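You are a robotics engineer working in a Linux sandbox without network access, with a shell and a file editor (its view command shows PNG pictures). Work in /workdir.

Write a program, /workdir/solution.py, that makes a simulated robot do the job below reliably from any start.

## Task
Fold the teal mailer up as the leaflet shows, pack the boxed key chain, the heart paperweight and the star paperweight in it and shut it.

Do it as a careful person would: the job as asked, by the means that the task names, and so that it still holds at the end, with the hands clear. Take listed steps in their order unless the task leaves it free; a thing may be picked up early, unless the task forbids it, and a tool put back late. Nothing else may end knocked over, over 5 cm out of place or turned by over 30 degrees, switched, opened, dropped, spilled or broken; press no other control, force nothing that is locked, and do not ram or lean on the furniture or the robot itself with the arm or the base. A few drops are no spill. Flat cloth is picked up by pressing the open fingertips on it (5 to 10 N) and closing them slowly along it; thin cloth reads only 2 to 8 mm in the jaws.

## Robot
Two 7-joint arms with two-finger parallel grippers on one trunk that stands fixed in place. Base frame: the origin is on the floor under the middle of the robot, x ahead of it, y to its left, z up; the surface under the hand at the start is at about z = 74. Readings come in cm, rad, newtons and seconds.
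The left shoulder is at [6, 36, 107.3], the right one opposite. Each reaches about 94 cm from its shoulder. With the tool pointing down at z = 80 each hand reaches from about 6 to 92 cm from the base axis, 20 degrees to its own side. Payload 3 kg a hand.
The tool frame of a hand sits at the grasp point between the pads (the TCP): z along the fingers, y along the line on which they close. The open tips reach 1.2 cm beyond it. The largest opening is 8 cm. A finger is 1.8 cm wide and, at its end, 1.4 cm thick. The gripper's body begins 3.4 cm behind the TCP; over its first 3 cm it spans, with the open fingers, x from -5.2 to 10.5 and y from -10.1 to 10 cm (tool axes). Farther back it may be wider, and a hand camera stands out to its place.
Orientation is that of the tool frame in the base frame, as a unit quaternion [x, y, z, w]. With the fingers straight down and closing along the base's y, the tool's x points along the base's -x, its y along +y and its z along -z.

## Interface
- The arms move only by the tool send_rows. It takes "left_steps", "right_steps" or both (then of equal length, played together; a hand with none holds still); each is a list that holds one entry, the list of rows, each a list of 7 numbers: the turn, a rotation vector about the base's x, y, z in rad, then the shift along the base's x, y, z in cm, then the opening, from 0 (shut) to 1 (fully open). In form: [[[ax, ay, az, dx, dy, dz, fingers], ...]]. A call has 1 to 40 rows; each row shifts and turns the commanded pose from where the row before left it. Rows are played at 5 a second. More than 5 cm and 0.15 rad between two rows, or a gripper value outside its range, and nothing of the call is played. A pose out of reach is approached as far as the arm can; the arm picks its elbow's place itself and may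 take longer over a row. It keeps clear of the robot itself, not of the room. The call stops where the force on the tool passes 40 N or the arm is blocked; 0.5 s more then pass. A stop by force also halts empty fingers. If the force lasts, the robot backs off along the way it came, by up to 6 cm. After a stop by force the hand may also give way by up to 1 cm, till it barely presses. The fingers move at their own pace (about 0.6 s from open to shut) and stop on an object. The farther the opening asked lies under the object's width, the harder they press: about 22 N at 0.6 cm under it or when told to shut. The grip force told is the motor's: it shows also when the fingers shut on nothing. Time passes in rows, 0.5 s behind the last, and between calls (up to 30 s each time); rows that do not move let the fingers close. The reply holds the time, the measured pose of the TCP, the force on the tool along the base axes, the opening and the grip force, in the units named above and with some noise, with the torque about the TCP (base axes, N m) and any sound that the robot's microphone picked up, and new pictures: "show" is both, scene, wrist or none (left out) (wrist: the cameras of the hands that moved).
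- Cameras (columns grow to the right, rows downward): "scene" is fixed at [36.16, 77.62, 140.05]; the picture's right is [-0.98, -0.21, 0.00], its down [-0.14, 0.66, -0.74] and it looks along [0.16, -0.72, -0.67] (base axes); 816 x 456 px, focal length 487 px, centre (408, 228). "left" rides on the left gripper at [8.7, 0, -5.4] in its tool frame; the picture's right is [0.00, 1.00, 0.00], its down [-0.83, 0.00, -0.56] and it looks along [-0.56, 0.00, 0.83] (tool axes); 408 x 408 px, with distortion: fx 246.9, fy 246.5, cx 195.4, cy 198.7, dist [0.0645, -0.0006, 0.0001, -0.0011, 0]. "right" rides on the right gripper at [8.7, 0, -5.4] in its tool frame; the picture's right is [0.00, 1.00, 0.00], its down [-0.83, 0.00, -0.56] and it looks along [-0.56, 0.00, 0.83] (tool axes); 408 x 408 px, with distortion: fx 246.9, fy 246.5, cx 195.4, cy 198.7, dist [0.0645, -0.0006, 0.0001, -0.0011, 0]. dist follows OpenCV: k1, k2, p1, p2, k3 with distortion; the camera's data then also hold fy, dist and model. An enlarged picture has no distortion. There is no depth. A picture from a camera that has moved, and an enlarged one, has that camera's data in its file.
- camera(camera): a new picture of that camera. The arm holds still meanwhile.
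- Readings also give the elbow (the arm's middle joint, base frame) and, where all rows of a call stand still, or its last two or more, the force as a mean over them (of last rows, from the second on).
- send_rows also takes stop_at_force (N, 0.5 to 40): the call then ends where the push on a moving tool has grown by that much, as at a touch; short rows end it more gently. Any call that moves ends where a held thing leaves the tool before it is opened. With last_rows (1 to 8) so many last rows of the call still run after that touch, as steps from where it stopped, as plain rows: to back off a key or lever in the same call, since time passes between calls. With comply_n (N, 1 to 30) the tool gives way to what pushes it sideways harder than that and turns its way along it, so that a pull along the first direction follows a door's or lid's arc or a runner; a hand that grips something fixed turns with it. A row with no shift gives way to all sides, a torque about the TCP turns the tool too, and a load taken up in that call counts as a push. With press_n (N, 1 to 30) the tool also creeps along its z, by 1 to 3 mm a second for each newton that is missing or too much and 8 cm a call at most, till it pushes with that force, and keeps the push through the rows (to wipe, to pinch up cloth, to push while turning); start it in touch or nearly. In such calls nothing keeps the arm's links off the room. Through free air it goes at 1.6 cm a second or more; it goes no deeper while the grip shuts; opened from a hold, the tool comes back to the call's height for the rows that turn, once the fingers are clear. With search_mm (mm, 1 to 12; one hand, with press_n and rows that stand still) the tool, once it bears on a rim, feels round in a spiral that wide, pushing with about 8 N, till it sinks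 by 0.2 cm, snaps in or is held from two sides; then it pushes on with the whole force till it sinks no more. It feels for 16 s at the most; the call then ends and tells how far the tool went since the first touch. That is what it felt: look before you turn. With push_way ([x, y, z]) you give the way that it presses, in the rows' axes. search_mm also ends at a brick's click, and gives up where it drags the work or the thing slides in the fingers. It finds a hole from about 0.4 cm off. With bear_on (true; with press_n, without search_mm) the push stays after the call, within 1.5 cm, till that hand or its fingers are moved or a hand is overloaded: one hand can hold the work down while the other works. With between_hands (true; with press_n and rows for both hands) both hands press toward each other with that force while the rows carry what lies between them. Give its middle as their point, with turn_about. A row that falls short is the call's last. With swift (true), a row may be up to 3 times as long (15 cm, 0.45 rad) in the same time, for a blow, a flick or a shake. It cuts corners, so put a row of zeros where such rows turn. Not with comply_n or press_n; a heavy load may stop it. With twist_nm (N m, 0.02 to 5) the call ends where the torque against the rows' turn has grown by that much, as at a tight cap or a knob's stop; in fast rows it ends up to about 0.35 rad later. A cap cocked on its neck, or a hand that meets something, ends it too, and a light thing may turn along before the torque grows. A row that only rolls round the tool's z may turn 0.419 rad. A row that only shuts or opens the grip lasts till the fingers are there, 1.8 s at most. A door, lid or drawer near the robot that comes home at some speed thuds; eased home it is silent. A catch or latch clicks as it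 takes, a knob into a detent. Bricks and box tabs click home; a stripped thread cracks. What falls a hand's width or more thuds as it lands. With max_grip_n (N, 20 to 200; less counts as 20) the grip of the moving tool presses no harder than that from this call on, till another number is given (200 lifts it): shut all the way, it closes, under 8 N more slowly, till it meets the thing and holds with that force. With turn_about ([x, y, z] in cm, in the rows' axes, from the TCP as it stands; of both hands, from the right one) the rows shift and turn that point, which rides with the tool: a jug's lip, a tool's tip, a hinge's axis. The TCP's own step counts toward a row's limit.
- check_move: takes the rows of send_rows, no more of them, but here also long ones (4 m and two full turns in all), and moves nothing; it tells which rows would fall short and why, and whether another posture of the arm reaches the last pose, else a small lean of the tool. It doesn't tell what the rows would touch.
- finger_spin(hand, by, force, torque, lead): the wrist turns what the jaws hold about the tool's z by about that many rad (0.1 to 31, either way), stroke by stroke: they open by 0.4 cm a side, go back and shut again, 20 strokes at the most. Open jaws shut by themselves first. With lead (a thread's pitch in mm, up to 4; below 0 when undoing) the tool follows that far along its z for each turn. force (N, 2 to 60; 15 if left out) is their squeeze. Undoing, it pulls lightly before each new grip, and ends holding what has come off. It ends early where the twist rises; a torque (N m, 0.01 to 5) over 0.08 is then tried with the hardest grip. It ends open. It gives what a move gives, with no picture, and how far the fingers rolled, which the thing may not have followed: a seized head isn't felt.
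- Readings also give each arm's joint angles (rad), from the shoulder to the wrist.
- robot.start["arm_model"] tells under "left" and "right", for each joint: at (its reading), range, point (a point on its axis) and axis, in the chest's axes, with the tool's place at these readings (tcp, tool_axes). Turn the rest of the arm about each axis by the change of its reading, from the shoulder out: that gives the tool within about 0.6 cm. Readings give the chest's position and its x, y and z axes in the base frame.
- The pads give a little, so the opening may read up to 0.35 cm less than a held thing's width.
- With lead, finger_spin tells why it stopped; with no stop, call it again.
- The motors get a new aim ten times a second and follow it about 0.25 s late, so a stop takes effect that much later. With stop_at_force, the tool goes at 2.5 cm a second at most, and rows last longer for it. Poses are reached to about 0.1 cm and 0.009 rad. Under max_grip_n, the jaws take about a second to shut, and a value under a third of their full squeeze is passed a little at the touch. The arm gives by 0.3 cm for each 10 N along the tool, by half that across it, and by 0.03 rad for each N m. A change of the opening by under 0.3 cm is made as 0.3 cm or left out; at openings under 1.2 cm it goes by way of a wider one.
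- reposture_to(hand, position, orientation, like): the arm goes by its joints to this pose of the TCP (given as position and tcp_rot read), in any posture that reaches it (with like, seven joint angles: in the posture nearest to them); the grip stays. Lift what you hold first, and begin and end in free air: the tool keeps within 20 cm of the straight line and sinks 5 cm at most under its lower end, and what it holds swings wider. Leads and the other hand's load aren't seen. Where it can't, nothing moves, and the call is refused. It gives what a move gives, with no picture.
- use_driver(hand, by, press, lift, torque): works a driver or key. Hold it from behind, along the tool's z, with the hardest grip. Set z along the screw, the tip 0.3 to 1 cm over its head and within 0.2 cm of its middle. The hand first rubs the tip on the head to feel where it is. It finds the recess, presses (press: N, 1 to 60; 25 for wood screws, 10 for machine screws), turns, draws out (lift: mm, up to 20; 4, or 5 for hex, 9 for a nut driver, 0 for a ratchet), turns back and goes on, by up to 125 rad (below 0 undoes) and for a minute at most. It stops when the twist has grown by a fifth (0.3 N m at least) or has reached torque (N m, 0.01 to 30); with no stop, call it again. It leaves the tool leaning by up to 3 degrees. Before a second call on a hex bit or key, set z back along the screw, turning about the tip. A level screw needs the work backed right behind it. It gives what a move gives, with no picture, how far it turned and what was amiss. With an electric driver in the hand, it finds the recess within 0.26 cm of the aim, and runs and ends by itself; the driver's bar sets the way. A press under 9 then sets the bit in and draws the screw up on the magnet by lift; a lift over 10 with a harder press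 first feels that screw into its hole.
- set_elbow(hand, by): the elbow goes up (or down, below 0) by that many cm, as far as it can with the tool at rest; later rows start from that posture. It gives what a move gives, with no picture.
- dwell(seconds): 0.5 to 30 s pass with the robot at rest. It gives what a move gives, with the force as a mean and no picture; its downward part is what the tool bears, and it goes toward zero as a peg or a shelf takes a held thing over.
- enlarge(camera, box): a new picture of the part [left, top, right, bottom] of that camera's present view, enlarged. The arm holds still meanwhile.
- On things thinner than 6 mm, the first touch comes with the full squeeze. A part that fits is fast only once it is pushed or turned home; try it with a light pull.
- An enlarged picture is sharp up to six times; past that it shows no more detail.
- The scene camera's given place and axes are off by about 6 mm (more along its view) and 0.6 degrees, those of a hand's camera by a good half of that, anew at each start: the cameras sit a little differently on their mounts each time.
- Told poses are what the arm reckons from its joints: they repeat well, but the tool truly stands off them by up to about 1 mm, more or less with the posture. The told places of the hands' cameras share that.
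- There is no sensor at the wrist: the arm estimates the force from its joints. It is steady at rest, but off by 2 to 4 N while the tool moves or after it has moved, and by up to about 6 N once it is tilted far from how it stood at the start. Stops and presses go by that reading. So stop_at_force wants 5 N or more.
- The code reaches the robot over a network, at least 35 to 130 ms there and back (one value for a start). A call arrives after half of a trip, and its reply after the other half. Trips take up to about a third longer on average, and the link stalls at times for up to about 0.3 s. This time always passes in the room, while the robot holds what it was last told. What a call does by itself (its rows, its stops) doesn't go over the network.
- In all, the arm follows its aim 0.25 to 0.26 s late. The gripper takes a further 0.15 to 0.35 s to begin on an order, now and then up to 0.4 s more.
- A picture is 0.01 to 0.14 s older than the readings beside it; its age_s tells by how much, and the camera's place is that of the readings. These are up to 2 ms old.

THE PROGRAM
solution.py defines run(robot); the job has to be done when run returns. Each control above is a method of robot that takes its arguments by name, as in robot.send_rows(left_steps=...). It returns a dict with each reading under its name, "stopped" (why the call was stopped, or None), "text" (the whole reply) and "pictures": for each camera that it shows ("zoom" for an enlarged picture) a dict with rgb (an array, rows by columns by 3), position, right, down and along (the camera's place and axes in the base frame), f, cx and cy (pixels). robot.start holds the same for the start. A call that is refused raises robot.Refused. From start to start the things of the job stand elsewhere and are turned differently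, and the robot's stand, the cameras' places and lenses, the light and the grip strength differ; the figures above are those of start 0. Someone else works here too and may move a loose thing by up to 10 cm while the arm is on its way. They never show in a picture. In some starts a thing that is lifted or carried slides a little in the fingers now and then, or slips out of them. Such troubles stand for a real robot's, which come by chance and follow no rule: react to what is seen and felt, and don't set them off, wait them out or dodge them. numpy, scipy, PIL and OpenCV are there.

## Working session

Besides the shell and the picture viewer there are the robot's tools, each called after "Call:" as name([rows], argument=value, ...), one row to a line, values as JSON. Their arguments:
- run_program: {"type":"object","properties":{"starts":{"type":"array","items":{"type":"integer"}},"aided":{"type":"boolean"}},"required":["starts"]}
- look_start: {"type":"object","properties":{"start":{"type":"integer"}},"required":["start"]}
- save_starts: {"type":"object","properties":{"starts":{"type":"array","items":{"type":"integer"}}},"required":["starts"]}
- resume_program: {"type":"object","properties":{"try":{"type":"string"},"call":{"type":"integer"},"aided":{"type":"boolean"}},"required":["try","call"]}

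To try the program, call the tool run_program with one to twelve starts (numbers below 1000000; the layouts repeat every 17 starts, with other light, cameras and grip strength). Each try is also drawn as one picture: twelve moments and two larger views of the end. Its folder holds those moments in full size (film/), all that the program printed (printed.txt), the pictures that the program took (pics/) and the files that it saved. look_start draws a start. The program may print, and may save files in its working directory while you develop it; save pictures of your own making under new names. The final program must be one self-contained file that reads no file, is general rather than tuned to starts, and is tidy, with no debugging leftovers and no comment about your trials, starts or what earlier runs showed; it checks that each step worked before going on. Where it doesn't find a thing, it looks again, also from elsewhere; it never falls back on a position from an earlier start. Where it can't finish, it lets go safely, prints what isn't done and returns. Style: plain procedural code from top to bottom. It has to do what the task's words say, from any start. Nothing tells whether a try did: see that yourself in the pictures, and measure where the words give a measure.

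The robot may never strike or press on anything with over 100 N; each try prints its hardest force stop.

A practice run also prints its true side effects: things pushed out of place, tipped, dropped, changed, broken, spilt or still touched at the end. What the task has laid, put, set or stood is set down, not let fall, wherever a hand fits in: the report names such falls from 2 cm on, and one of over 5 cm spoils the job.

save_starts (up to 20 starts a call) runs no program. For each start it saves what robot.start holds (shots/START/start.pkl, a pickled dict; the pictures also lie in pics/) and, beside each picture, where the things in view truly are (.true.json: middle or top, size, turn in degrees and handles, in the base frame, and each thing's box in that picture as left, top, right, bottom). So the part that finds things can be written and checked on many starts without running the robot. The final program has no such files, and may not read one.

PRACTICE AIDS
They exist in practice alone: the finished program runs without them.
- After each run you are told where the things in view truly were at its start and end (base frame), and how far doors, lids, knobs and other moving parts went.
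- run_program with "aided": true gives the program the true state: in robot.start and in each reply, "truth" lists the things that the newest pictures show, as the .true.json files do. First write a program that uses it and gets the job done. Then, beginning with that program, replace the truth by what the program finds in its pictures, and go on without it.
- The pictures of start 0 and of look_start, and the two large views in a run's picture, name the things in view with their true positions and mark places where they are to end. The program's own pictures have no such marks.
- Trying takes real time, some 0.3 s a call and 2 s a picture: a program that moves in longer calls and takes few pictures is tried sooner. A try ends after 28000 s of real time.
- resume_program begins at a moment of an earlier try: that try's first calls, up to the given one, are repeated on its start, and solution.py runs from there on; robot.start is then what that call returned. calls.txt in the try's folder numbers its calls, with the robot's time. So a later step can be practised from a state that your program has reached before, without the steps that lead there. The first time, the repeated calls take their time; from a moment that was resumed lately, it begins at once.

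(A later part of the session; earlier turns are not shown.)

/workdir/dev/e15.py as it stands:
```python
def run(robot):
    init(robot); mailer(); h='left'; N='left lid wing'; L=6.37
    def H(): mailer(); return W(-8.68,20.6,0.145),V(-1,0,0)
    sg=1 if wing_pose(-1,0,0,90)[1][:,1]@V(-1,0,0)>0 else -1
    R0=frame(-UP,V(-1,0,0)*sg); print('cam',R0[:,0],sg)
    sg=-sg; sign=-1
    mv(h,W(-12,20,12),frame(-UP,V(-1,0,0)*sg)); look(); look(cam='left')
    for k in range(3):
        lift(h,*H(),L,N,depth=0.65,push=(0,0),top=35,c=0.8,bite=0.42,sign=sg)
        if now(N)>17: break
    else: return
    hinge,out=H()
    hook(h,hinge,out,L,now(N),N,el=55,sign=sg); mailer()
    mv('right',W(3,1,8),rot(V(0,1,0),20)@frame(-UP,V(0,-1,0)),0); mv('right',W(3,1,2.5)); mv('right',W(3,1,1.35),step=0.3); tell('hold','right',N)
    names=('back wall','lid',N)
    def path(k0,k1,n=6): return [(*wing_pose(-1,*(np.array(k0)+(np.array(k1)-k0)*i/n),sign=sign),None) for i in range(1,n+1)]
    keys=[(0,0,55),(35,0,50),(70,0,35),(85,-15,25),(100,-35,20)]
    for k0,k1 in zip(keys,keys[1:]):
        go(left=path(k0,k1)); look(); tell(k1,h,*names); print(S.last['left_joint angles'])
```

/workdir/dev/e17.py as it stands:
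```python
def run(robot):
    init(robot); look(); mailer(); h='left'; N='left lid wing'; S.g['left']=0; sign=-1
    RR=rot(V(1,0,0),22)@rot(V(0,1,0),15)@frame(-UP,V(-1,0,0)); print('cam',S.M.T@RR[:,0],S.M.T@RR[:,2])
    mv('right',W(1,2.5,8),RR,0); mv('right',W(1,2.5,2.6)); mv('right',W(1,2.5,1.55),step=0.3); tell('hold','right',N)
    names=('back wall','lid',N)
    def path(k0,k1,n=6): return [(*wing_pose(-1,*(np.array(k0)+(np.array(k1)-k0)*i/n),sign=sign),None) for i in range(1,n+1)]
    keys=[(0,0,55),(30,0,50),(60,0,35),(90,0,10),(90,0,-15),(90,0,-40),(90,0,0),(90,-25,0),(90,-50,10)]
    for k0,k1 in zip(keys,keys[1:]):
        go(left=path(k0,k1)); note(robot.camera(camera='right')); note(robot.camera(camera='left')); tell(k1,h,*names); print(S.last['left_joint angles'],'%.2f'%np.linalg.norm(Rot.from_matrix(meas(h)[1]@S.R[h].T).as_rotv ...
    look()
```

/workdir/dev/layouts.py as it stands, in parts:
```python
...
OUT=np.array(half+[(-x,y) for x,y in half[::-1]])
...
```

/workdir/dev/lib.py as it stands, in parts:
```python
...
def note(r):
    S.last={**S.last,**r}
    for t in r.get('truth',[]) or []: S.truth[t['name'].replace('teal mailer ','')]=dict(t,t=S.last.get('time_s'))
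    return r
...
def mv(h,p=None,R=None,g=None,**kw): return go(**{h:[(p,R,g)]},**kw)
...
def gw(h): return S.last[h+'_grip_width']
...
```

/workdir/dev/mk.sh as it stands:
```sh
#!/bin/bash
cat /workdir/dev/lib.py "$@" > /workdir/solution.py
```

```bash
cd /workdir; cat > dev/sim.py <<'EOF'
"""Own replica of the mailer job (development only)."""
import numpy as np, mujoco, pickle, cv2, sys
from scipy.spatial.transform import Rotation as Rot
from scipy.spatial import ConvexHull
sys.path.insert(0,'/workdir/dev')
from layouts import truth as layout
T=0.145
def ext(P,z0=-T,z1=T): return [(x,y,z) for x,y in P for z in (z0,z1)]
def rect(x0,x1,y0,y1): return [(x0,y0),(x1,y0),(x1,y1),(x0,y1)]
def panels():
    """name,parent,hinge point,axis,crease length,polygons (flat frame)"""
    P=[('front wall','base',(0,-6.15),(-1,0,0),19.2,[rect(-9.6,-1,-13.5,-6.2),rect(1,9.6,-13.5,-6.2),rect(-1,1,-12.5,-6.2)]),
       ('back wall','base',(0,6.15),(1,0,0),19.2,[rect(-9.6,9.6,6.2,13.4)]),
       ('lid','back wall',(0,13.44),(1,0,0),17.4,[rect(-8.68,8.68,13.5,25.38)]),
       ('tuck flap','lid',(0,25.4),(1,0,0),16.4,[[(-8.2,25.45),(8.2,25.45),(8.2,30.05),(7.6,31.45),(6.2,32.05),(-6.2,32.05),(-7.6,31.45),(-8.2,30.05)]])]
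    for s,n in ((-1,'left'),(1,'right')):
        m=lambda Q,t=1:[(s*x,t*y) for x,y in Q]; ax=(0,-s,0)
        ear=[(9.6,13.3),(12.9,13.0),(15.25,11.65),(15.25,6.9),(14.8,6.4),(9.6,6.4)]
        P+=[(n+' front ear','front wall',(s*9.5,0),ax,6.9,[m(ear,-1)]),(n+' back ear','back wall',(s*9.5,0),ax,6.9,[m(ear)]),
            (n+' lid wing','lid',(s*8.68,0),ax,11,[m([(8.72,13.75),(9.5,13.8),(11,14.5),(12.2,15.3),(13.5,16.7),(15.05,18.8),(15.05,22.45),(8.72,24.7)])]),
            (n+' outer wall','base',(s*9.82,0),ax,12.5,[m(rect(9.87,17.12,-6.28,6.28))]),
            (n+' wall top',n+' outer wall',(s*17.15,0),ax,12.2,[m(rect(17.17,17.78,-5.95,5.95))]),
            (n+' inner wall',n+' wall top',(s*17.8,0),ax,11.7,[m([(17.83,-5.85),(24.9,-5.55),(24.9,5.55),(17.83,5.85)]),m(rect(24.9,25.1,2.2,4.25)),m(rect(24.9,25.1,2.2,4.25),-1)])]
    return P
BASE=[rect(-8.95,8.95,-6.1,6.1)]+[[(s*x,y) for x,y in r] for s in (-1,1) for r in (rect(9.45,9.77,-6.1,6.1),rect(8.95,9.45,-1.95,1.95),rect(8.95,9.45,4.5,6.1),rect(8.95,9.45,-6.1,-4.5))]
def box(x0,x1,y0,y1,z0,z1): return ext(rect(x0,x1,y0,y1),z0,z1)
def cyl(r,z0,z1,cx=0,cy=0): return ext([(cx+r*np.cos(a),cy+r*np.sin(a)) for a in np.arange(10)*np.pi/5],z0,z1)
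HAND={'palm':box(-2.0,2.0,-10.1,10.1,-3.5,-3.4)+box(-2.6,2.6,-10.2,10.2,-5,-4.5)+box(-3.15,3.15,-10.2,10.2,-8.5,-6.5)+box(-3.15,3.15,-8,8,-10,-9.9),
      'cam':box(6.8,10.5,-2.3,2.3,-8.5,-3.6),'bracket':box(2,8,-1.5,1.5,-9.5,-6.5),'wrist':cyl(4.6,-27,-10)}
ITEMS={'boxed key chain':(5.2,8,.03),'heart paperweight':(4.6,4.4,.06),'star paperweight':(4.8,4.5,.05)}
class Arm:
    def __init__(s,am,chest):
        s.at=np.array(am['at']); s.rng=np.array(am['range']); s.P=np.array(am['point'])+chest; s.A=np.array(am['axis']); s.A/=np.linalg.norm(s.A,axis=1)[:,None]
        s.tcp=np.array(am['tcp'])+chest; s.R0=Rot.from_matrix(np.array(am['tool_axes']).T).as_matrix()
        s.K=np.array([[[0,-a[2],a[1]],[a[2],0,-a[0]],[-a[1],a[0],0]] for a in s.A]); s.KK=s.K@s.K; s.q=s.at.copy()
    def fk(s,q):
        R=np.eye(3); t=np.zeros(3); P=np.zeros((7,3)); A=np.zeros((7,3)); d=q-s.at
        Q=np.eye(3)+np.sin(d)[:,None,None]*s.K+(1-np.cos(d))[:,None,None]*s.KK
        for i in range(7):
            P[i]=R@s.P[i]+t; A[i]=R@s.A[i]; R=R@Q[i]; t=P[i]-R@s.P[i]
        return R@s.tcp+t,R@s.R0,P,A
    def ik(s,p,R,q,it=12,pull=0.0):
        q=q.copy()
        for k in range(it):
            x,X,P,A=s.fk(q); e=np.r_[(p-x)/100,Rot.from_matrix(R@X.T).as_rotvec()*.3]
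            if np.abs(e).max()<2e-4 and (k or not pull): break
            J=np.vstack([np.cross(A,x-P).T/100,A.T*.3]); w=np.ones(7)
            for _ in range(3):
                Jw=J*w; G=Jw.T@np.linalg.inv(Jw@Jw.T+1e-4*np.eye(6)); dq=w*(G@e)
                if k==0 and pull: z=pull*(s.at-q)*w; dq+=z-w*(G@(J@z))
                dq*=min(1,.3/max(1e-9,np.abs(dq).max())); bad=(q+dq<s.rng[:,0])|(q+dq>s.rng[:,1])
                if not (bad&(w>0)).any(): break
                w[bad]=0
            q=np.clip(q+dq,*s.rng.T)
        x,X,P,A=s.fk(q); return q,np.linalg.norm(p-x),np.linalg.norm(Rot.from_matrix(R@X.T).as_rotvec())
    def balls(s,q):
        x,X,P,A=s.fk(q); z=X[:,2]; B=[]
        seg=lambda a,b,r,n:[B.append([*(a+(b-a)*t),r]) for t in np.linspace(0,1,n)]
        seg(P[0],P[2],7,4); seg(P[3]-A[3]*5,P[3]+A[3]*5,7,2); f=A[4]*np.sign(A[4]@(P[4]-P[3]))
        seg(P[4]-f*28,P[4]-f*10,6,4); seg(P[5]-A[5]*2,P[5]+A[5]*2,5.5,2); seg(x-z*25,x-z*13,5,4)
        for y in (-7,-3.5,0,3.5,7): B.append([*(x+X@[0,y,-6.6]),3.3])
        B.append([*(x+X@[8.5,0,-6]),2.7]); B.append([*(x+X@[0,0,-1]),1.8])
        return np.array(B)
class Robot:
    class Refused(Exception): pass
    def __init__(s,start=16,pose=None,mu=.55,grip=32,items=True,stiff=1.0):
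        st=pickle.load(open(f'/workdir/shots/{start%17}/start.pkl','rb')); L=layout(start%17); s.L=L
        s.arm={h:Arm(st['arm_model'][h],np.array(st['chest position'])) for h in ('left','right')}
        c=pose or (*L['teal mailer']['centre'][:2],L['teal mailer']['yaw']); s.meshes=[]; s.V={}
        def geom(name,V,cls,extra=''):
            V=np.array(V,float); s.V[name]=V; lo,hi=V.min(0),V.max(0)
            if len(V)==8 and np.all(np.isclose(V,lo)|np.isclose(V,hi)):
                return f'<geom name="{name}" class="{cls}" type="box" pos="{f3((lo+hi)/200)}" size="{f3((hi-lo)/200)}" {extra}/>'
            s.meshes.append(f'<mesh name="{name}" vertex="{f3(V.ravel()/100)}"/>'); return f'<geom name="{name}" class="{cls}" type="mesh" mesh="{name}" {extra}/>'
        f3=lambda v:' '.join('%.6g'%x for x in v); s.P=panels()
        def kids(n):
            return ''.join(f'<body name="{a}"><joint name="{a}" pos="{hp[0]/100} {hp[1]/100} 0" axis="{f3(ax)}" armature="2e-5" damping="0.002" solreffriction="0.004 1" solimpfriction="0.99 0.999 0.001" frictionloss="0.01"/>'+''.join(geom(f'{a}#{i}',ext(q),'card') for i,q in enumerate(Q))+kids(a)+'</body>' for a,b,hp,ax,l,Q in s.P if b==n)
        X=f'<body name="base" pos="{c[0]/100} {c[1]/100} {.74+T/100}" euler="0 0 {c[2]}"><freejoint/>'+''.join(geom(f'base#{i}',ext(q),'card') for i,q in enumerate(BASE))+kids('base')+'</body>'
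        eq=act=''; s.items=[n for n in ITEMS if n in L] if items else []
        for n in s.items:
            a,b,m=ITEMS[n]; t=L[n]; X+=f'<body name="{n}" pos="{t["centre"][0]/100} {t["centre"][1]/100} .748" euler="0 0 {t["yaw"]}"><freejoint/>'+geom(n+'#0',box(-a/2,a/2,-b/2,b/2,-.8,.8),'item',f'mass="{m}"')+'</body>'
        for h in s.arm:
            ps=f'pos="{f3(np.array(st[h+"_position"])/100)}" quat="0 0 1 0"'
            X+=f'<body name="{h} aim" mocap="true" {ps}/><body name="{h}" gravcomp="1" {ps}><freejoint/><inertial pos="0 0 0" mass="2" diaginertia=".015 .015 .015"/>'+''.join(geom(f'{h} {k}#0',v,'hand') for k,v in HAND.items())
            for t,k in ((1,'a'),(-1,'b')):
                X+=f'<body name="{h} {k}" gravcomp="1"><inertial pos="0 0 0" mass=".05" diaginertia="1e-5 1e-5 1e-5"/><joint name="{h} {k}" type="slide" axis="0 {t} 0" range="0 .04" armature=".3"/>'+geom(f'{h} tip#{k}',box(-.9,.9,0,1.4*t,-.7,1.2),'hand')+geom(f'{h} shank#{k}',box(-.9,.9,.15*t,1.4*t,-.7,-.69)+box(-1.05,1.05,.15*t,2.6*t,-3.4,-3.39),'hand')+'</body>'
                act+=f'<position name="{h} {k}" joint="{h} {k}" kp="4800" kv="60" forcerange="-{grip} {grip}"/>'
            X+='</body>'; eq+=f'<weld body1="{h} aim" body2="{h}" solref="-1100 -45" solimp="0.5 0.5 0.01"/><joint joint1="{h} a" joint2="{h} b" solref="0.004 1" solimp="0.99 0.999 0.001"/>'
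        xml=f'''<mujoco><option timestep="0.002" integrator="implicitfast" cone="elliptic" impratio="10" iterations="30"><flag multiccd="enable"/></option><default><geom friction="{mu} .005 .0001" solref="0.005 1" solimp="0.98 0.998 0.0005"/>
        <default class="card"><geom density="150" contype="1" conaffinity="3"/></default><default class="item"><geom contype="1" conaffinity="3"/></default><default class="hand"><geom contype="2" conaffinity="1" density="0"/></default></default>
        <asset>{''.join(s.meshes)}</asset><worldbody><geom name="table#0" type="plane" size="2 2 .1" pos="0 0 .74" contype="1" conaffinity="3" friction=".48 .005 .0001"/>{X}</worldbody><equality>{eq}</equality><actuator>{act}</actuator></mujoco>'''
        m=s.m=mujoco.MjModel.from_xml_string(xml); d=s.d=mujoco.MjData(m)
        s.N=[p[0] for p in s.P]; s.j=np.array([m.joint(n).id for n in s.N]); s.qa=m.jnt_qposadr[s.j]; s.da=m.jnt_dofadr[s.j]
        s.ks=np.array([p[4] for p in s.P])*1.15e-4*stiff; s.ref=np.zeros(16); s.top=np.zeros(16); s.sg=np.zeros(16)
        s.gn=[m.geom(i).name for i in range(m.ngeom)]; s.ishand=np.array([n.startswith(('left ','right ')) and n.split()[1].split('#')[0] in (*HAND,'tip','shank') for n in s.gn])
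        s.p={h:np.array(st[h+'_position']) for h in s.arm}; s.R={h:Rot.from_quat([0,1,0,0]) for h in s.arm}; s.g={h:8. for h in s.arm}; s.gw=dict(s.g); s.gq={h:[] for h in s.arm}
        for h in s.arm:
            for k in 'ab': d.joint(f'{h} {k}').qpos=.04; d.actuator(f'{h} {k}').ctrl=.04
        s.mid={h:m.body(h+' aim').mocapid[0] for h in s.arm}; s.bid={h:m.body(h).id for h in s.arm}
        s.ai={h:[m.actuator(f'{h} {k}').id for k in 'ab'] for h in s.arm}
        lf=[t for n,t in L.items() if 'leaflet' in n.lower()]; s.leaf=lf[0] if lf else None
        s.hits={}; s.notes={}; s.calls=0; s.frames=[]; s.pull=0.01
        for _ in range(10): s.tick()
        s.start={**st,**s.reply(None)}; s.start['pictures']={}
    def crease(s):
        th=np.degrees(s.d.qpos[s.qa]); s.top=np.maximum(s.top,np.abs(th)); r=s.ref
        tg=.6*np.sign(th)*np.maximum(0,np.abs(th)-14); grow=((tg>r)&(th>14)&(th>r+14))|((tg<r)&(th<-14)&(th<r-14))
        r[grow]+=(tg-r)[grow]*.01/.8
        r[:]=np.where((r>0)&(th<r-31),th+31,r); r[:]=np.where((r<0)&(th>r+31),th-31,r)
        k=s.ks*np.interp(s.top,[24,35,50,70],[3.8,2.6,1.6,1]); m=s.m
        m.jnt_stiffness[s.j]=k*57.3; m.qpos_spring[s.qa]=np.radians(r); m.dof_frictionloss[s.da]=s.ks*np.interp(s.top,[5,30],[2,8])
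    def tick(s):
        s.crease(); d=s.d
        for h in s.arm:
            q=s.gq[h]
            while q and q[0][0]<=d.time: s.g[h]=q.pop(0)[1]
            s.gw[h]+=np.clip(s.g[h]-s.gw[h],-.13,.13); d.ctrl[s.ai[h]]=s.gw[h]/200
        mujoco.mj_step(s.m,d,5)
    def watch(s):
        d=s.d; f=np.zeros(6)
        for i in range(d.ncon):
            a,b=d.contact.geom[i]
            if s.ishand[a] or s.ishand[b]:
                if s.ishand[b]: a,b=b,a
                mujoco.mj_contactForce(s.m,d,i,f)
                if f[0]>.02: k=(s.gn[a].split('#')[0],s.gn[b].split('#')[0]); s.hits[k]=max(s.hits.get(k,0),f[0])
        B={h:a.balls(a.q) for h,a in s.arm.items()}; l,r=B['left'],B['right']
        s.low('arms',(np.linalg.norm(l[:,None,:3]-r[None,:,:3],axis=2)-l[:,None,3]-r[None,:,3]).min())
        for h,b in B.items():
            s.low(h[0]+' table',(b[:-11,2]-b[:-11,3]).min()-74); a=s.arm[h]; mg=np.minimum(a.q-a.rng[:,0],a.rng[:,1]-a.q); s.low(h[0]+' q%d'%(mg.argmin()+1),mg.min()*10)
            s.low(h[0]+' trunk',(np.hypot(np.maximum(b[6:,0]-8,0),np.maximum(np.abs(b[6:,1])-18,0))-b[6:,3]-6).min())
            if s.leaf:
                t=s.leaf; u=Rot.from_euler('z',-t['yaw'],degrees=True).apply(b[:,:3]-[*t['centre'][:2],74]); w,dp,H=max(t['size'][:2])/2,min(t['size'][:2])/2,t['size'][2]
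                if t['size'][0]<t['size'][1]: u=u[:,[1,0,2]]
                y=np.abs(u[:,1]); n=np.array([H,dp])/np.hypot(H,dp); gap=np.maximum((y-dp)*n[0]+u[:,2]*n[1],u[:,2]-H)
                s.low(h[0]+' leaflet',(np.hypot(np.maximum(np.abs(u[:,0])-w,0),np.maximum(gap,0))-b[:,3]).min())
    def low(s,k,v): s.notes[k]=min(s.notes.get(k,99),v)
    def report(s):
        t=' '.join(f'{a[0].upper()}.{a.split()[1]}>{b.replace("left ","l ").replace("right ","r ")}:{f:.0f}' for (a,b),f in s.hits.items() if 'tip' not in a or 'table' in b)
        t+=' '+' '.join(f'[{k} {v:.1f}]' for k,v in s.notes.items() if v<(1.5 if ' q' in k else 3)); s.hits={}; s.notes={}; return t.strip()
    def force(s,h): return (s.d.xpos[s.bid[h]]-s.d.mocap_pos[s.mid[h]])*4400
    def truth(s):
        d=s.d; out=[]
        for n,b in [('teal mailer','base')]+[(n,n) for n in s.items]:
            R=d.body(b).xmat.reshape(3,3); out.append(dict(name=n,centre=list(np.round(d.body(b).xpos*100,2)),yaw=round(np.degrees(np.arctan2(R[1,0],R[0,0])),1),tilt=round(np.degrees(np.arccos(min(1,R[2,2]))))))
        return out+[dict(name='teal mailer '+n,now=round(float(a),1)) for n,a in zip(s.N,np.degrees(d.qpos[s.qa]))]
    def reply(s,stop):
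        d=s.d; r=dict(stopped=stop,text='',time_s=round(d.time,2),truth=s.truth(),pictures={})
        for h,a in s.arm.items():
            b=s.bid[h]; r[h+'_position']=list(np.round(d.xpos[b]*100,2)); r[h+'_tcp_rot']=list(d.xquat[b][[1,2,3,0]]); r[h+'_ft_force']=[round(float(x),1) for x in s.force(h)]; r[h+'_moment']=[0,0,0]
            r[h+'_grip_width']=round(float(d.joint(h+' a').qpos[0]+d.joint(h+' b').qpos[0])*100,2); r[h+'_gripper_force']=round(float(abs(d.actuator_force[s.ai[h]].mean())),1); r[h+'_joint angles']=[round(float(x),3) for x in a.q]
        return r
    def aim(s,h,p,R): s.d.mocap_pos[s.mid[h]]=p/100; s.d.mocap_quat[s.mid[h]]=R.as_quat()[[3,0,1,2]]
    def wait(s,t):
        for i in range(int(round(t*100))):
            s.tick()
            if i%20==19: s.watch()
    def send_rows(s,left_steps=None,right_steps=None,show=None,stop_at_force=None,max_grip_n=None,**kw):
        assert not kw,kw
        rows={h:np.array(v[0],float) for h,v in (('left',left_steps),('right',right_steps)) if v}; s.calls+=1; stop=None; n=len(next(iter(rows.values())))
        for v in rows.values():
            if len(v)!=n or n>40 or np.linalg.norm(v[:,:3],axis=1).max()>.15 or np.linalg.norm(v[:,3:6],axis=1).max()>5 or v[:,6].min()<0 or v[:,6].max()>1: raise s.Refused('rows')
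        F0={h:s.force(h) for h in rows}
        for i in range(n):
            W={}
            for h,v in rows.items():
                s.gq[h].append((s.d.time+.02,v[i,6]*8)); t=np.arange(1,21)[:,None]/20; p=s.p[h]+t*v[i,3:6]; R=Rot.from_rotvec(t*v[i,:3])*s.R[h]; W[h]=(p/100,R.as_quat()[:,[3,0,1,2]])
                s.p[h]=p[-1]; s.R[h]=R[-1]; a=s.arm[h]
                if np.abs(v[i,:6]).max()>0:
                    a.q,e,er=a.ik(p[-1],R[-1].as_matrix(),a.q,pull=s.pull)
                    if e>.15 or er>.02: s.low(h[0]+' SHORT',-max(e,er*10))
            for k in range(20):
                for h,(p,q) in W.items(): s.d.mocap_pos[s.mid[h]]=p[k]; s.d.mocap_quat[s.mid[h]]=q[k]
                s.tick()
                if k%5==4 and any(np.linalg.norm(s.force(h))>40+110*np.linalg.norm(rows[h][i,3:6])/20 for h in rows): stop='force 40 N in row %d'%i; break
            s.watch()
            if stop: break
        if stop:
            for h in s.arm:
                b=s.bid[h]; s.p[h]=s.d.xpos[b]*100; s.R[h]=Rot.from_quat(s.d.xquat[b][[1,2,3,0]]); s.aim(h,s.p[h],s.R[h])
        s.wait(.6); return s.reply(stop)
    def dwell(s,seconds): s.wait(seconds); return s.reply(None)
    def camera(s,camera): s.wait(.1); return s.reply(None)
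    def save(s,fn):
        st=np.zeros(mujoco.mj_stateSize(s.m,mujoco.mjtState.mjSTATE_INTEGRATION)); mujoco.mj_getState(s.m,s.d,st,mujoco.mjtState.mjSTATE_INTEGRATION)
        return (st,s.ref.copy(),s.top.copy(),dict(s.p),dict(s.R),dict(s.g),dict(s.gw),{h:a.q.copy() for h,a in s.arm.items()})
    def load(s,z):
        st,s.ref,s.top,s.p,s.R,s.g,s.gw,q=z; mujoco.mj_setState(s.m,s.d,st,mujoco.mjtState.mjSTATE_INTEGRATION); s.crease(); mujoco.mj_forward(s.m,s.d)
        for h in q: s.arm[h].q=q[h]
        s.start={**s.start,**s.reply(None)}
    def draw(s,eye=(-40,-55,50),at=(0,4,6),size=(330,250),f=480,text=''):
        d=s.d; Rb=d.body('base').xmat.reshape(3,3); Z=Rot.from_euler('z',np.arctan2(Rb[1,0],Rb[0,0])).as_matrix(); c=d.body('base').xpos*[100,100,0]+[0,0,74]
        e=c+Z@eye; z=c+Z@at-e; z/=np.linalg.norm(z); x=np.cross(z,[0,0,1]); x/=np.linalg.norm(x); C=np.array([x,np.cross(z,x),z]); w,h=size
        im=np.full((h,w,3),(170,205,225),np.uint8); zb=np.zeros((h,w)); light=np.array([.3,-.5,.8])
        if not hasattr(s,'hull'): s.hull={n:ConvexHull(V).simplices for n,V in s.V.items()}
        for n,V in s.V.items():
            if 'wrist' in n: V=V.copy(); V[:,2]=np.maximum(V[:,2],-13)
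            g=s.m.geom(n); b=g.bodyid[0]; Q=(V@d.xmat[b].reshape(3,3).T+d.xpos[b]*100-e)@C.T; U=Q[:,:2]/Q[:,2:]*f+[w/2,h/2]
            col=np.array((90,90,90) if 'tip' in n or 'cam' in n else (240,200,200) if s.ishand[g.id] and n[0]=='l' else (200,200,250) if s.ishand[g.id] else (60,60,220) if 'ear#' in n else (60,200,220) if 'wing' in n else (200,100,200) if 'paper' in n or 'key' in n else (220,160,60) if 'inner' in n or 'tuck' in n else (150,160,20))
            for t in s.hull[n]:
                lo=np.maximum(U[t].min(0).astype(int),0); hi=np.minimum(U[t].max(0).astype(int)+2,[w,h])
                if (hi<=lo).any() or Q[t,2].min()<1: continue
                N=np.cross(Q[t[1]]-Q[t[0]],Q[t[2]]-Q[t[0]]); nn=np.linalg.norm(N); k=N@Q[t[0]]
                if nn<1e-9 or abs(k)<1e-9: continue
                mk=np.zeros((hi[1]-lo[1],hi[0]-lo[0]),np.uint8); cv2.fillConvexPoly(mk,np.round((U[t]-lo)*8).astype(np.int32),1,8,3)
                iz=np.clip((N[0]*(np.arange(lo[0],hi[0])[None]-w/2)/f+N[1]*(np.arange(lo[1],hi[1])[:,None]-h/2)/f+N[2])/k,1/Q[t,2].max(),1/Q[t,2].min())
                sl=np.s_[lo[1]:hi[1],lo[0]:hi[0]]; ok=(mk>0)&(iz>zb[sl]); zb[sl][ok]=iz[ok]; im[sl][ok]=col*(.45+.55*abs(N@C@Z@light)/nn)
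        cv2.putText(im,text,(3,12),0,.42,(0,0,0)); return im
    def snap(s,text='',**kw): s.frames.append(s.draw(text=text,**kw))
    def sheet(s,fn='/workdir/tmp/a.png',cols=3):
        F=s.frames+[s.frames[0]*0]*(-len(s.frames)%cols); cv2.imwrite(fn,np.vstack([np.hstack(F[i:i+cols]) for i in range(0,len(F),cols)]))
EOF
cat > dev/t1.py <<'EOF'
import time,sys; sys.path.insert(0,'/workdir/dev')
import sim
src=open('/workdir/dev/lib.py').read()+open('/workdir/dev/e15.py').read().split("    mv('right',W(3,1,8)")[0]
g={}; exec(src,g); r=sim.Robot(16); print({n:(t.get('size'),t.get('yaw')) for n,t in r.L.items() if not n.startswith('teal mailer ')}); t=time.time()
g['run'](r); print(r.report(),time.time()-t,r.d.time); r.snap()
r.start={**r.start,**r.reply(None)}; g2={}; exec(open('/workdir/dev/lib.py').read()+open('/workdir/dev/e17.py').read(),g2); g2['run'](r); print(r.report(),time.time()-t,r.d.time); r.snap(); r.snap(eye=(60,-30,30)); r.sheet()
EOF
python3 dev/t1.py
```

```text
{'teal mailer': ([19.6, 12.3, 0.3], -97.0), 'boxed key chain': ([5.2, 8.0, 1.6], -28.0), 'heart paperweight': ([4.6, 4.4, 1.6], 58.0), 'star paperweight': ([4.8, 4.5, 1.6], -126.0)}
cam [ 0.99 -0.12  0.  ] -1
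 {} [([np.float64(47.7), np.float64(18.1), np.float64(74.14)], np.float64(-97.0), 0)]
 {} [([np.float64(47.7), np.float64(18.1), np.float64(74.14)], np.float64(-97.0), 0)]
touch e -0.0,0.0,0.0 F -0.3,-0.0,2.2 w 5.81 0.9 @ 47.6,18.0,74.2 -97.3 0 0.2
sq e -0.0,-0.0,0.7 F -2.1,-0.1,29.8 w 5.71 8.6 @ 47.6,18.0,74.2 -97.3 0 0.0
push e -0.1,-0.0,0.7 F -3.3,-0.2,29.8 w 5.65 7.2 @ 47.6,18.0,74.2 -97.3 0 0.0
11 e -0.2,0.0,0.5 F -8.1,0.0,20.0 w 5.61 6.1 @ 47.6,18.0,74.2 -97.4 0 7.3
23 e -0.2,0.0,0.5 F -8.0,0.2,21.7 w 5.52 4.2 @ 47.6,18.0,74.2 -97.4 0 20.2
35 e -0.1,0.0,0.5 F -6.6,0.2,23.6 w 5.41 1.5 @ 47.6,17.9,74.2 -97.5 0 33.3
open e -0.1,0.0,0.3 F -4.9,-0.0,11.1 w 7.05 5.2 @ 47.6,17.9,74.2 -97.5 0 9.5
touch e -0.0,0.0,0.1 F -0.6,-0.1,4.1 w 5.85 2.0 @ 47.5,17.9,74.2 -97.6 0 10.1
sq e -0.0,-0.0,0.7 F -1.7,-0.0,31.7 w 5.8 10.8 @ 47.5,17.9,74.2 -97.6 0 9.8
push e -0.1,-0.0,0.7 F -2.7,-0.1,31.9 w 5.76 9.7 @ 47.5,17.9,74.2 -97.6 0 9.8
11 e -0.1,0.0,0.5 F -5.7,0.2,22.1 w 5.74 9.3 @ 47.5,17.9,74.2 -97.6 0 18.1
23 e -0.1,0.0,0.5 F -6.3,0.2,21.5 w 5.59 5.9 @ 47.5,17.9,74.2 -97.7 0 31.4
35 e -0.1,0.0,0.5 F -4.7,0.1,22.6 w 5.42 1.7 @ 47.5,17.9,74.2 -97.7 0 45.5
open e -0.1,0.0,0.2 F -4.6,-0.0,10.4 w 7.07 4.9 @ 47.5,17.8,74.2 -98.1 0 19.5
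under e -0.0,0.0,0.0 F -0.3,-0.0,1.5 w 3.0 0.0 @ 47.5,17.8,74.1 -98.1 0 18.5
shut e -0.0,-0.0,0.1 F -1.2,-0.3,5.2 w 0.78 18.6 @ 47.2,17.0,74.2 -99.5 0 25.3
aligned e -0.0,0.0,0.0 F 0.1,-0.1,0.1 w 0.38 9.0 @ 47.4,17.0,74.2 -98.6 0 47.2
L.tip>table:7 L.palm>table:15 8.902742147445679 40.10000000000304
 {'left lid wing': 47.3} [([np.float64(47.44), np.float64(16.99), np.float64(74.16)], np.float64(-98.6), 0)]
cam [ 0.   -0.93 -0.37] [-0.26  0.36 -0.9 ]
hold e -0.0,0.0,0.4 F -0.8,0.4,19.2 w -0.04 0.9 @ 47.5,17.0,74.1 -98.6 0 47.6
(30, 0, 50) e -0.0,-0.0,-0.1 F -1.3,-1.3,-2.6 w 0.33 8.0 @ 47.5,17.0,74.1 -98.6 0 23.8,4.4,55.6
[-0.741, 0.655, 0.826, 2.144, 0.974, 0.399, -1.322] 0.03 [0, 0, 0]
(60, 0, 35) e -0.0,-0.0,-0.1 F -1.8,-0.6,-2.3 w 0.38 9.1 @ 47.5,17.0,74.1 -98.7 0 52.1,6.1,44.4
[-1.24, 0.843, 1.128, 2.319, 1.178, 0.579, -2.137] 0.03 [0, 0, 0]
(90, 0, 10) e -0.1,-0.0,-0.1 F -4.2,-0.4,-3.6 w 0.52 12.4 @ 47.5,17.0,74.2 -98.8 0 77.1,10.4,29.4
[-1.312, 1.012, 1.005, 2.213, 0.719, 1.089, -2.442] 0.04 [0, 0, 0]
(90, 0, -15) e -0.2,-0.0,-0.0 F -9.6,-0.5,-1.8 w 0.67 15.9 @ 47.7,16.8,74.2 -100.4 1 73.0,15.1,17.8
[-1.041, 1.139, 0.919, 1.793, 0.421, 1.519, -2.247] 0.04 [0, 0, 0]
(90, 0, -40) e -0.3,0.0,0.0 F -14.8,1.1,0.6 w 0.86 20.7 @ 48.1,16.3,74.3 -104.7 1 72.8,15.8,12.6
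[-0.721, 1.335, 0.899, 1.268, 0.212, 2.005, -2.158] 0.03 [0, 0, 0]
(90, 0, 0) e 0.0,0.0,-0.0 F 2.0,1.0,-0.2 w 0.35 8.4 @ 48.0,16.4,74.1 -104.3 0 89.4,1.0,19.7
[-1.214, 1.059, 0.968, 2.057, 0.575, 1.251, -2.342] 0.02 [0, 0, 0]
(90, -25, 0) e 0.1,0.1,0.3 F 5.5,3.6,14.1 w 0.82 19.6 @ 48.0,16.4,74.1 -104.3 0 74.0,9.3,16.3
[-1.082, 1.047, 0.889, 1.941, 0.643, 1.3, -1.925] 0.05 [0, 0, 0]
(90, -50, 10) e 0.0,0.0,0.0 F 0.0,0.0,0.0 w 0.0 0.0 @ 48.0,16.4,74.1 -100.4 0 24.5,0.7,30.1
[-1.007, 0.926, 0.832, 1.991, 0.769, 1.153, -1.55] 0.01 [0, 0, 0]
 {'back wall': 24.5, 'lid': 0.7, 'tuck flap': -0.6, 'left lid wing': 30.1} [([np.float64(48.0), np.float64(16.35), np.float64(74.14)], np.float64(-100.4), 0)]
 17.426551580429077 62.300000000030174
```

```bash
cd /workdir; cat dev/ortho.py; cat > dev/t2.py <<'EOF'
import sys; sys.path.insert(0,'/workdir/dev')
import numpy as np,cv2,pickle
from layouts import truth,OUT
k=1.9; ims=[]
def proj(c,P):
    d=P-np.array(c['position']); z=d@np.array(c['along']); x=d@np.array(c['right'])/z; y=d@np.array(c['down'])/z
    r2=x*x+y*y; k1=c.get('dist',[0])[0] if c.get('dist') else 0; f=1+k1*r2
    return c['f']*x*f+c['cx'],c['f']*y*f+c['cy'],z
for s in range(17):
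    st=pickle.load(open(f'/workdir/shots/{s}/start.pkl','rb')); T=truth(s)
    X,Y=np.meshgrid(105-np.arange(int(90*k))/k,65-np.arange(int(125*k))/k,indexing='ij'); P=np.stack([X,Y,X*0+74],-1); im=np.zeros((*X.shape,3),np.uint8)
    for n in ('scene','right','left'):
        c=st['pictures'][n]; u,v,z=proj(c,P); h,w=c['rgb'].shape[:2]; ok=(z>0)&(u>0)&(v>0)&(u<w-1)&(v<(h-1 if n=='scene' else 270))
        q=cv2.remap(c['rgb'][...,::-1].copy(),u.astype('f'),v.astype('f'),1); im[ok]=q[ok]
    px=lambda P:np.round(np.stack([(65-P[...,1])*k,(105-P[...,0])*k],-1)).astype(np.int32)
    for n,t in T.items():
        if n.startswith('teal mailer ') or 'size' not in t: continue
        a=np.radians(t['yaw']); R=np.array([[np.cos(a),-np.sin(a)],[np.sin(a),np.cos(a)]]); Q=OUT if n=='teal mailer' else np.array([(1,1),(1,-1),(-1,-1),(-1,1)])*np.array(t['size'][:2])/2
        cv2.polylines(im,[px(Q@R.T+t['centre'][:2])],True,(0,0,255))
        if n=='teal mailer': ac=R@[0,9]+t['centre'][:2]
    print(s,T['teal mailer']['yaw'],np.round(ac),[np.round(np.array(T[n]['centre'][:2])-ac).tolist() for n in T if 'paperw' in n and 'goal' not in n or n=='boxed key chain'])
    cv2.putText(im,str(s),(3,14),0,.5,(255,255,255)); ims.append(im)
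ims+=[ims[0]*0]*3
cv2.imwrite('/workdir/tmp/a.png',np.vstack([np.hstack(ims[i:i+5]) for i in range(0,20,5)]))
EOF
python3 dev/t2.py
```

```text
import json,numpy as np,cv2
def load(f):
    c=json.load(open(f.replace('.png','.json'))); c['rgb']=cv2.imread(f)[:,:,::-1]
    for k in ('position','right','down','along'): c[k]=np.array(c[k],float)
    return c
def proj(c,P):
    d=P-c['position']; z=d@c['along']; x=d@c['right']/z; y=d@c['down']/z
    if 'dist' in c:
        k1,k2,p1,p2,k3=c['dist']; r=x*x+y*y; s=1+k1*r+k2*r*r+k3*r**3
        x,y=x*s+2*p1*x*y+p2*(r+2*x*x), y*s+p1*(r+2*y*y)+2*p2*x*y
    return np.stack([c['f']*x+c['cx'],c.get('fy',c['f'])*y+c['cy']],-1)
def ortho(c,ctr,yaw,box,res,z):
    xs=np.arange(box[0],box[1],1/res); ys=np.arange(box[3],box[2],-1/res); X,Y=np.meshgrid(xs,ys); a=np.radians(yaw)
    P=np.stack([ctr[0]+X*np.cos(a)-Y*np.sin(a),ctr[1]+X*np.sin(a)+Y*np.cos(a),0*X+z],-1)
    uv=proj(c,P).astype(np.float32)
    return cv2.remap(np.ascontiguousarray(c['rgb']),uv[...,0],uv[...,1],cv2.INTER_CUBIC)Traceback (most recent call last):
  File "/workdir/dev/t2.py", line 13, in <module>
    c=st['pictures'][n]; u,v,z=proj(c,P); h,w=c['rgb'].shape[:2]; ok=(z>0)&(u>0)&(v>0)&(u<w-1)&(v<(h-1 if n=='scene' else 270))
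                               ~~~~^^^^^
  File "/workdir/dev/t2.py", line 7, in proj
    r2=x*x+y*y; k1=c.get('dist',[0])[0] if c.get('dist') else 0; f=1+k1*r2
                                           ~~~~~^^^^^^^^
ValueError: The truth value of an array with more than one element is ambiguous. Use a.any() or a.all()
```

View /workdir/tmp/a.png

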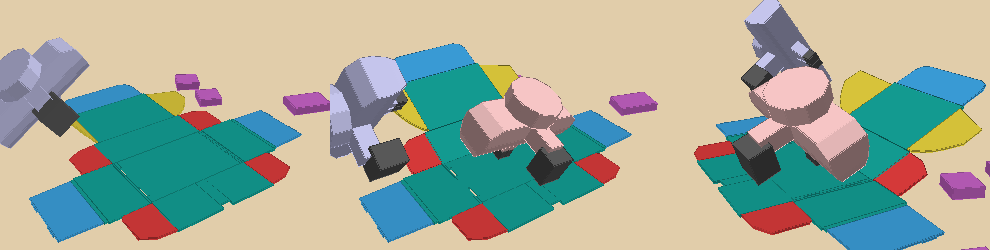

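```bash
cd /workdir; sed -i "s/k1=c.get('dist',\[0\])\[0\] if c.get('dist') else 0/k1=c.get('dist',[0])[0]/" dev/t2.py; python3 dev/t2.py
```

```text
0 -109.0 [51. 16.] [[14.0, -26.0], [-5.0, -43.0], [-9.0, -26.0]]
1 -8.0 [53. 27.] [[-6.0, -41.0], [9.0, -33.0], [-16.0, -46.0]]
2 -149.0 [63.  1.] [[-21.0, -24.0], [-3.0, -25.0], [-10.0, -38.0]]
3 -5.0 [59. 24.] [[-19.0, -43.0], [-14.0, -29.0], [-2.0, -34.0]]
4 -158.0 [52. 13.] [[-11.0, -35.0], [5.0, -35.0], [12.0, -27.0]]
5 -102.0 [63. 13.] [[-6.0, -33.0], [-22.0, -31.0], [-21.0, -39.0]]
6 26.0 [53.  3.] [[-12.0, -30.0], [-16.0, -45.0], [4.0, -34.0]]
7 -77.0 [50. 25.] [[-4.0, -32.0], [-1.0, -45.0], [7.0, -18.0]]
8 -33.0 [54. 20.] [[-24.0, -18.0], [-7.0, -36.0], [-16.0, -29.0]]
9 1.0 [56. 26.] [[-13.0, -37.0], [-14.0, -48.0], [7.0, -46.0]]
10 -54.0 [61. 26.] [[7.0, -44.0], [-4.0, -35.0], [10.0, -35.0]]
11 -76.0 [51. 20.] [[-16.0, -39.0], [4.0, -34.0], [9.0, -23.0]]
12 -111.0 [63. 21.] [[-3.0, -35.0], [-15.0, -46.0], [6.0, -30.0]]
13 -86.0 [61. 21.] [[-12.0, -45.0], [13.0, -28.0], [-8.0, -32.0]]
14 -71.0 [47. 15.] [[-12.0, -47.0], [8.0, -37.0], [-1.0, -34.0]]
15 -127.0 [52. 16.] [[-9.0, -36.0], [-9.0, -26.0], [8.0, -26.0]]
16 -97.0 [57. 17.] [[-13.0, -34.0], [3.0, -21.0], [12.0, -23.0]]
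```

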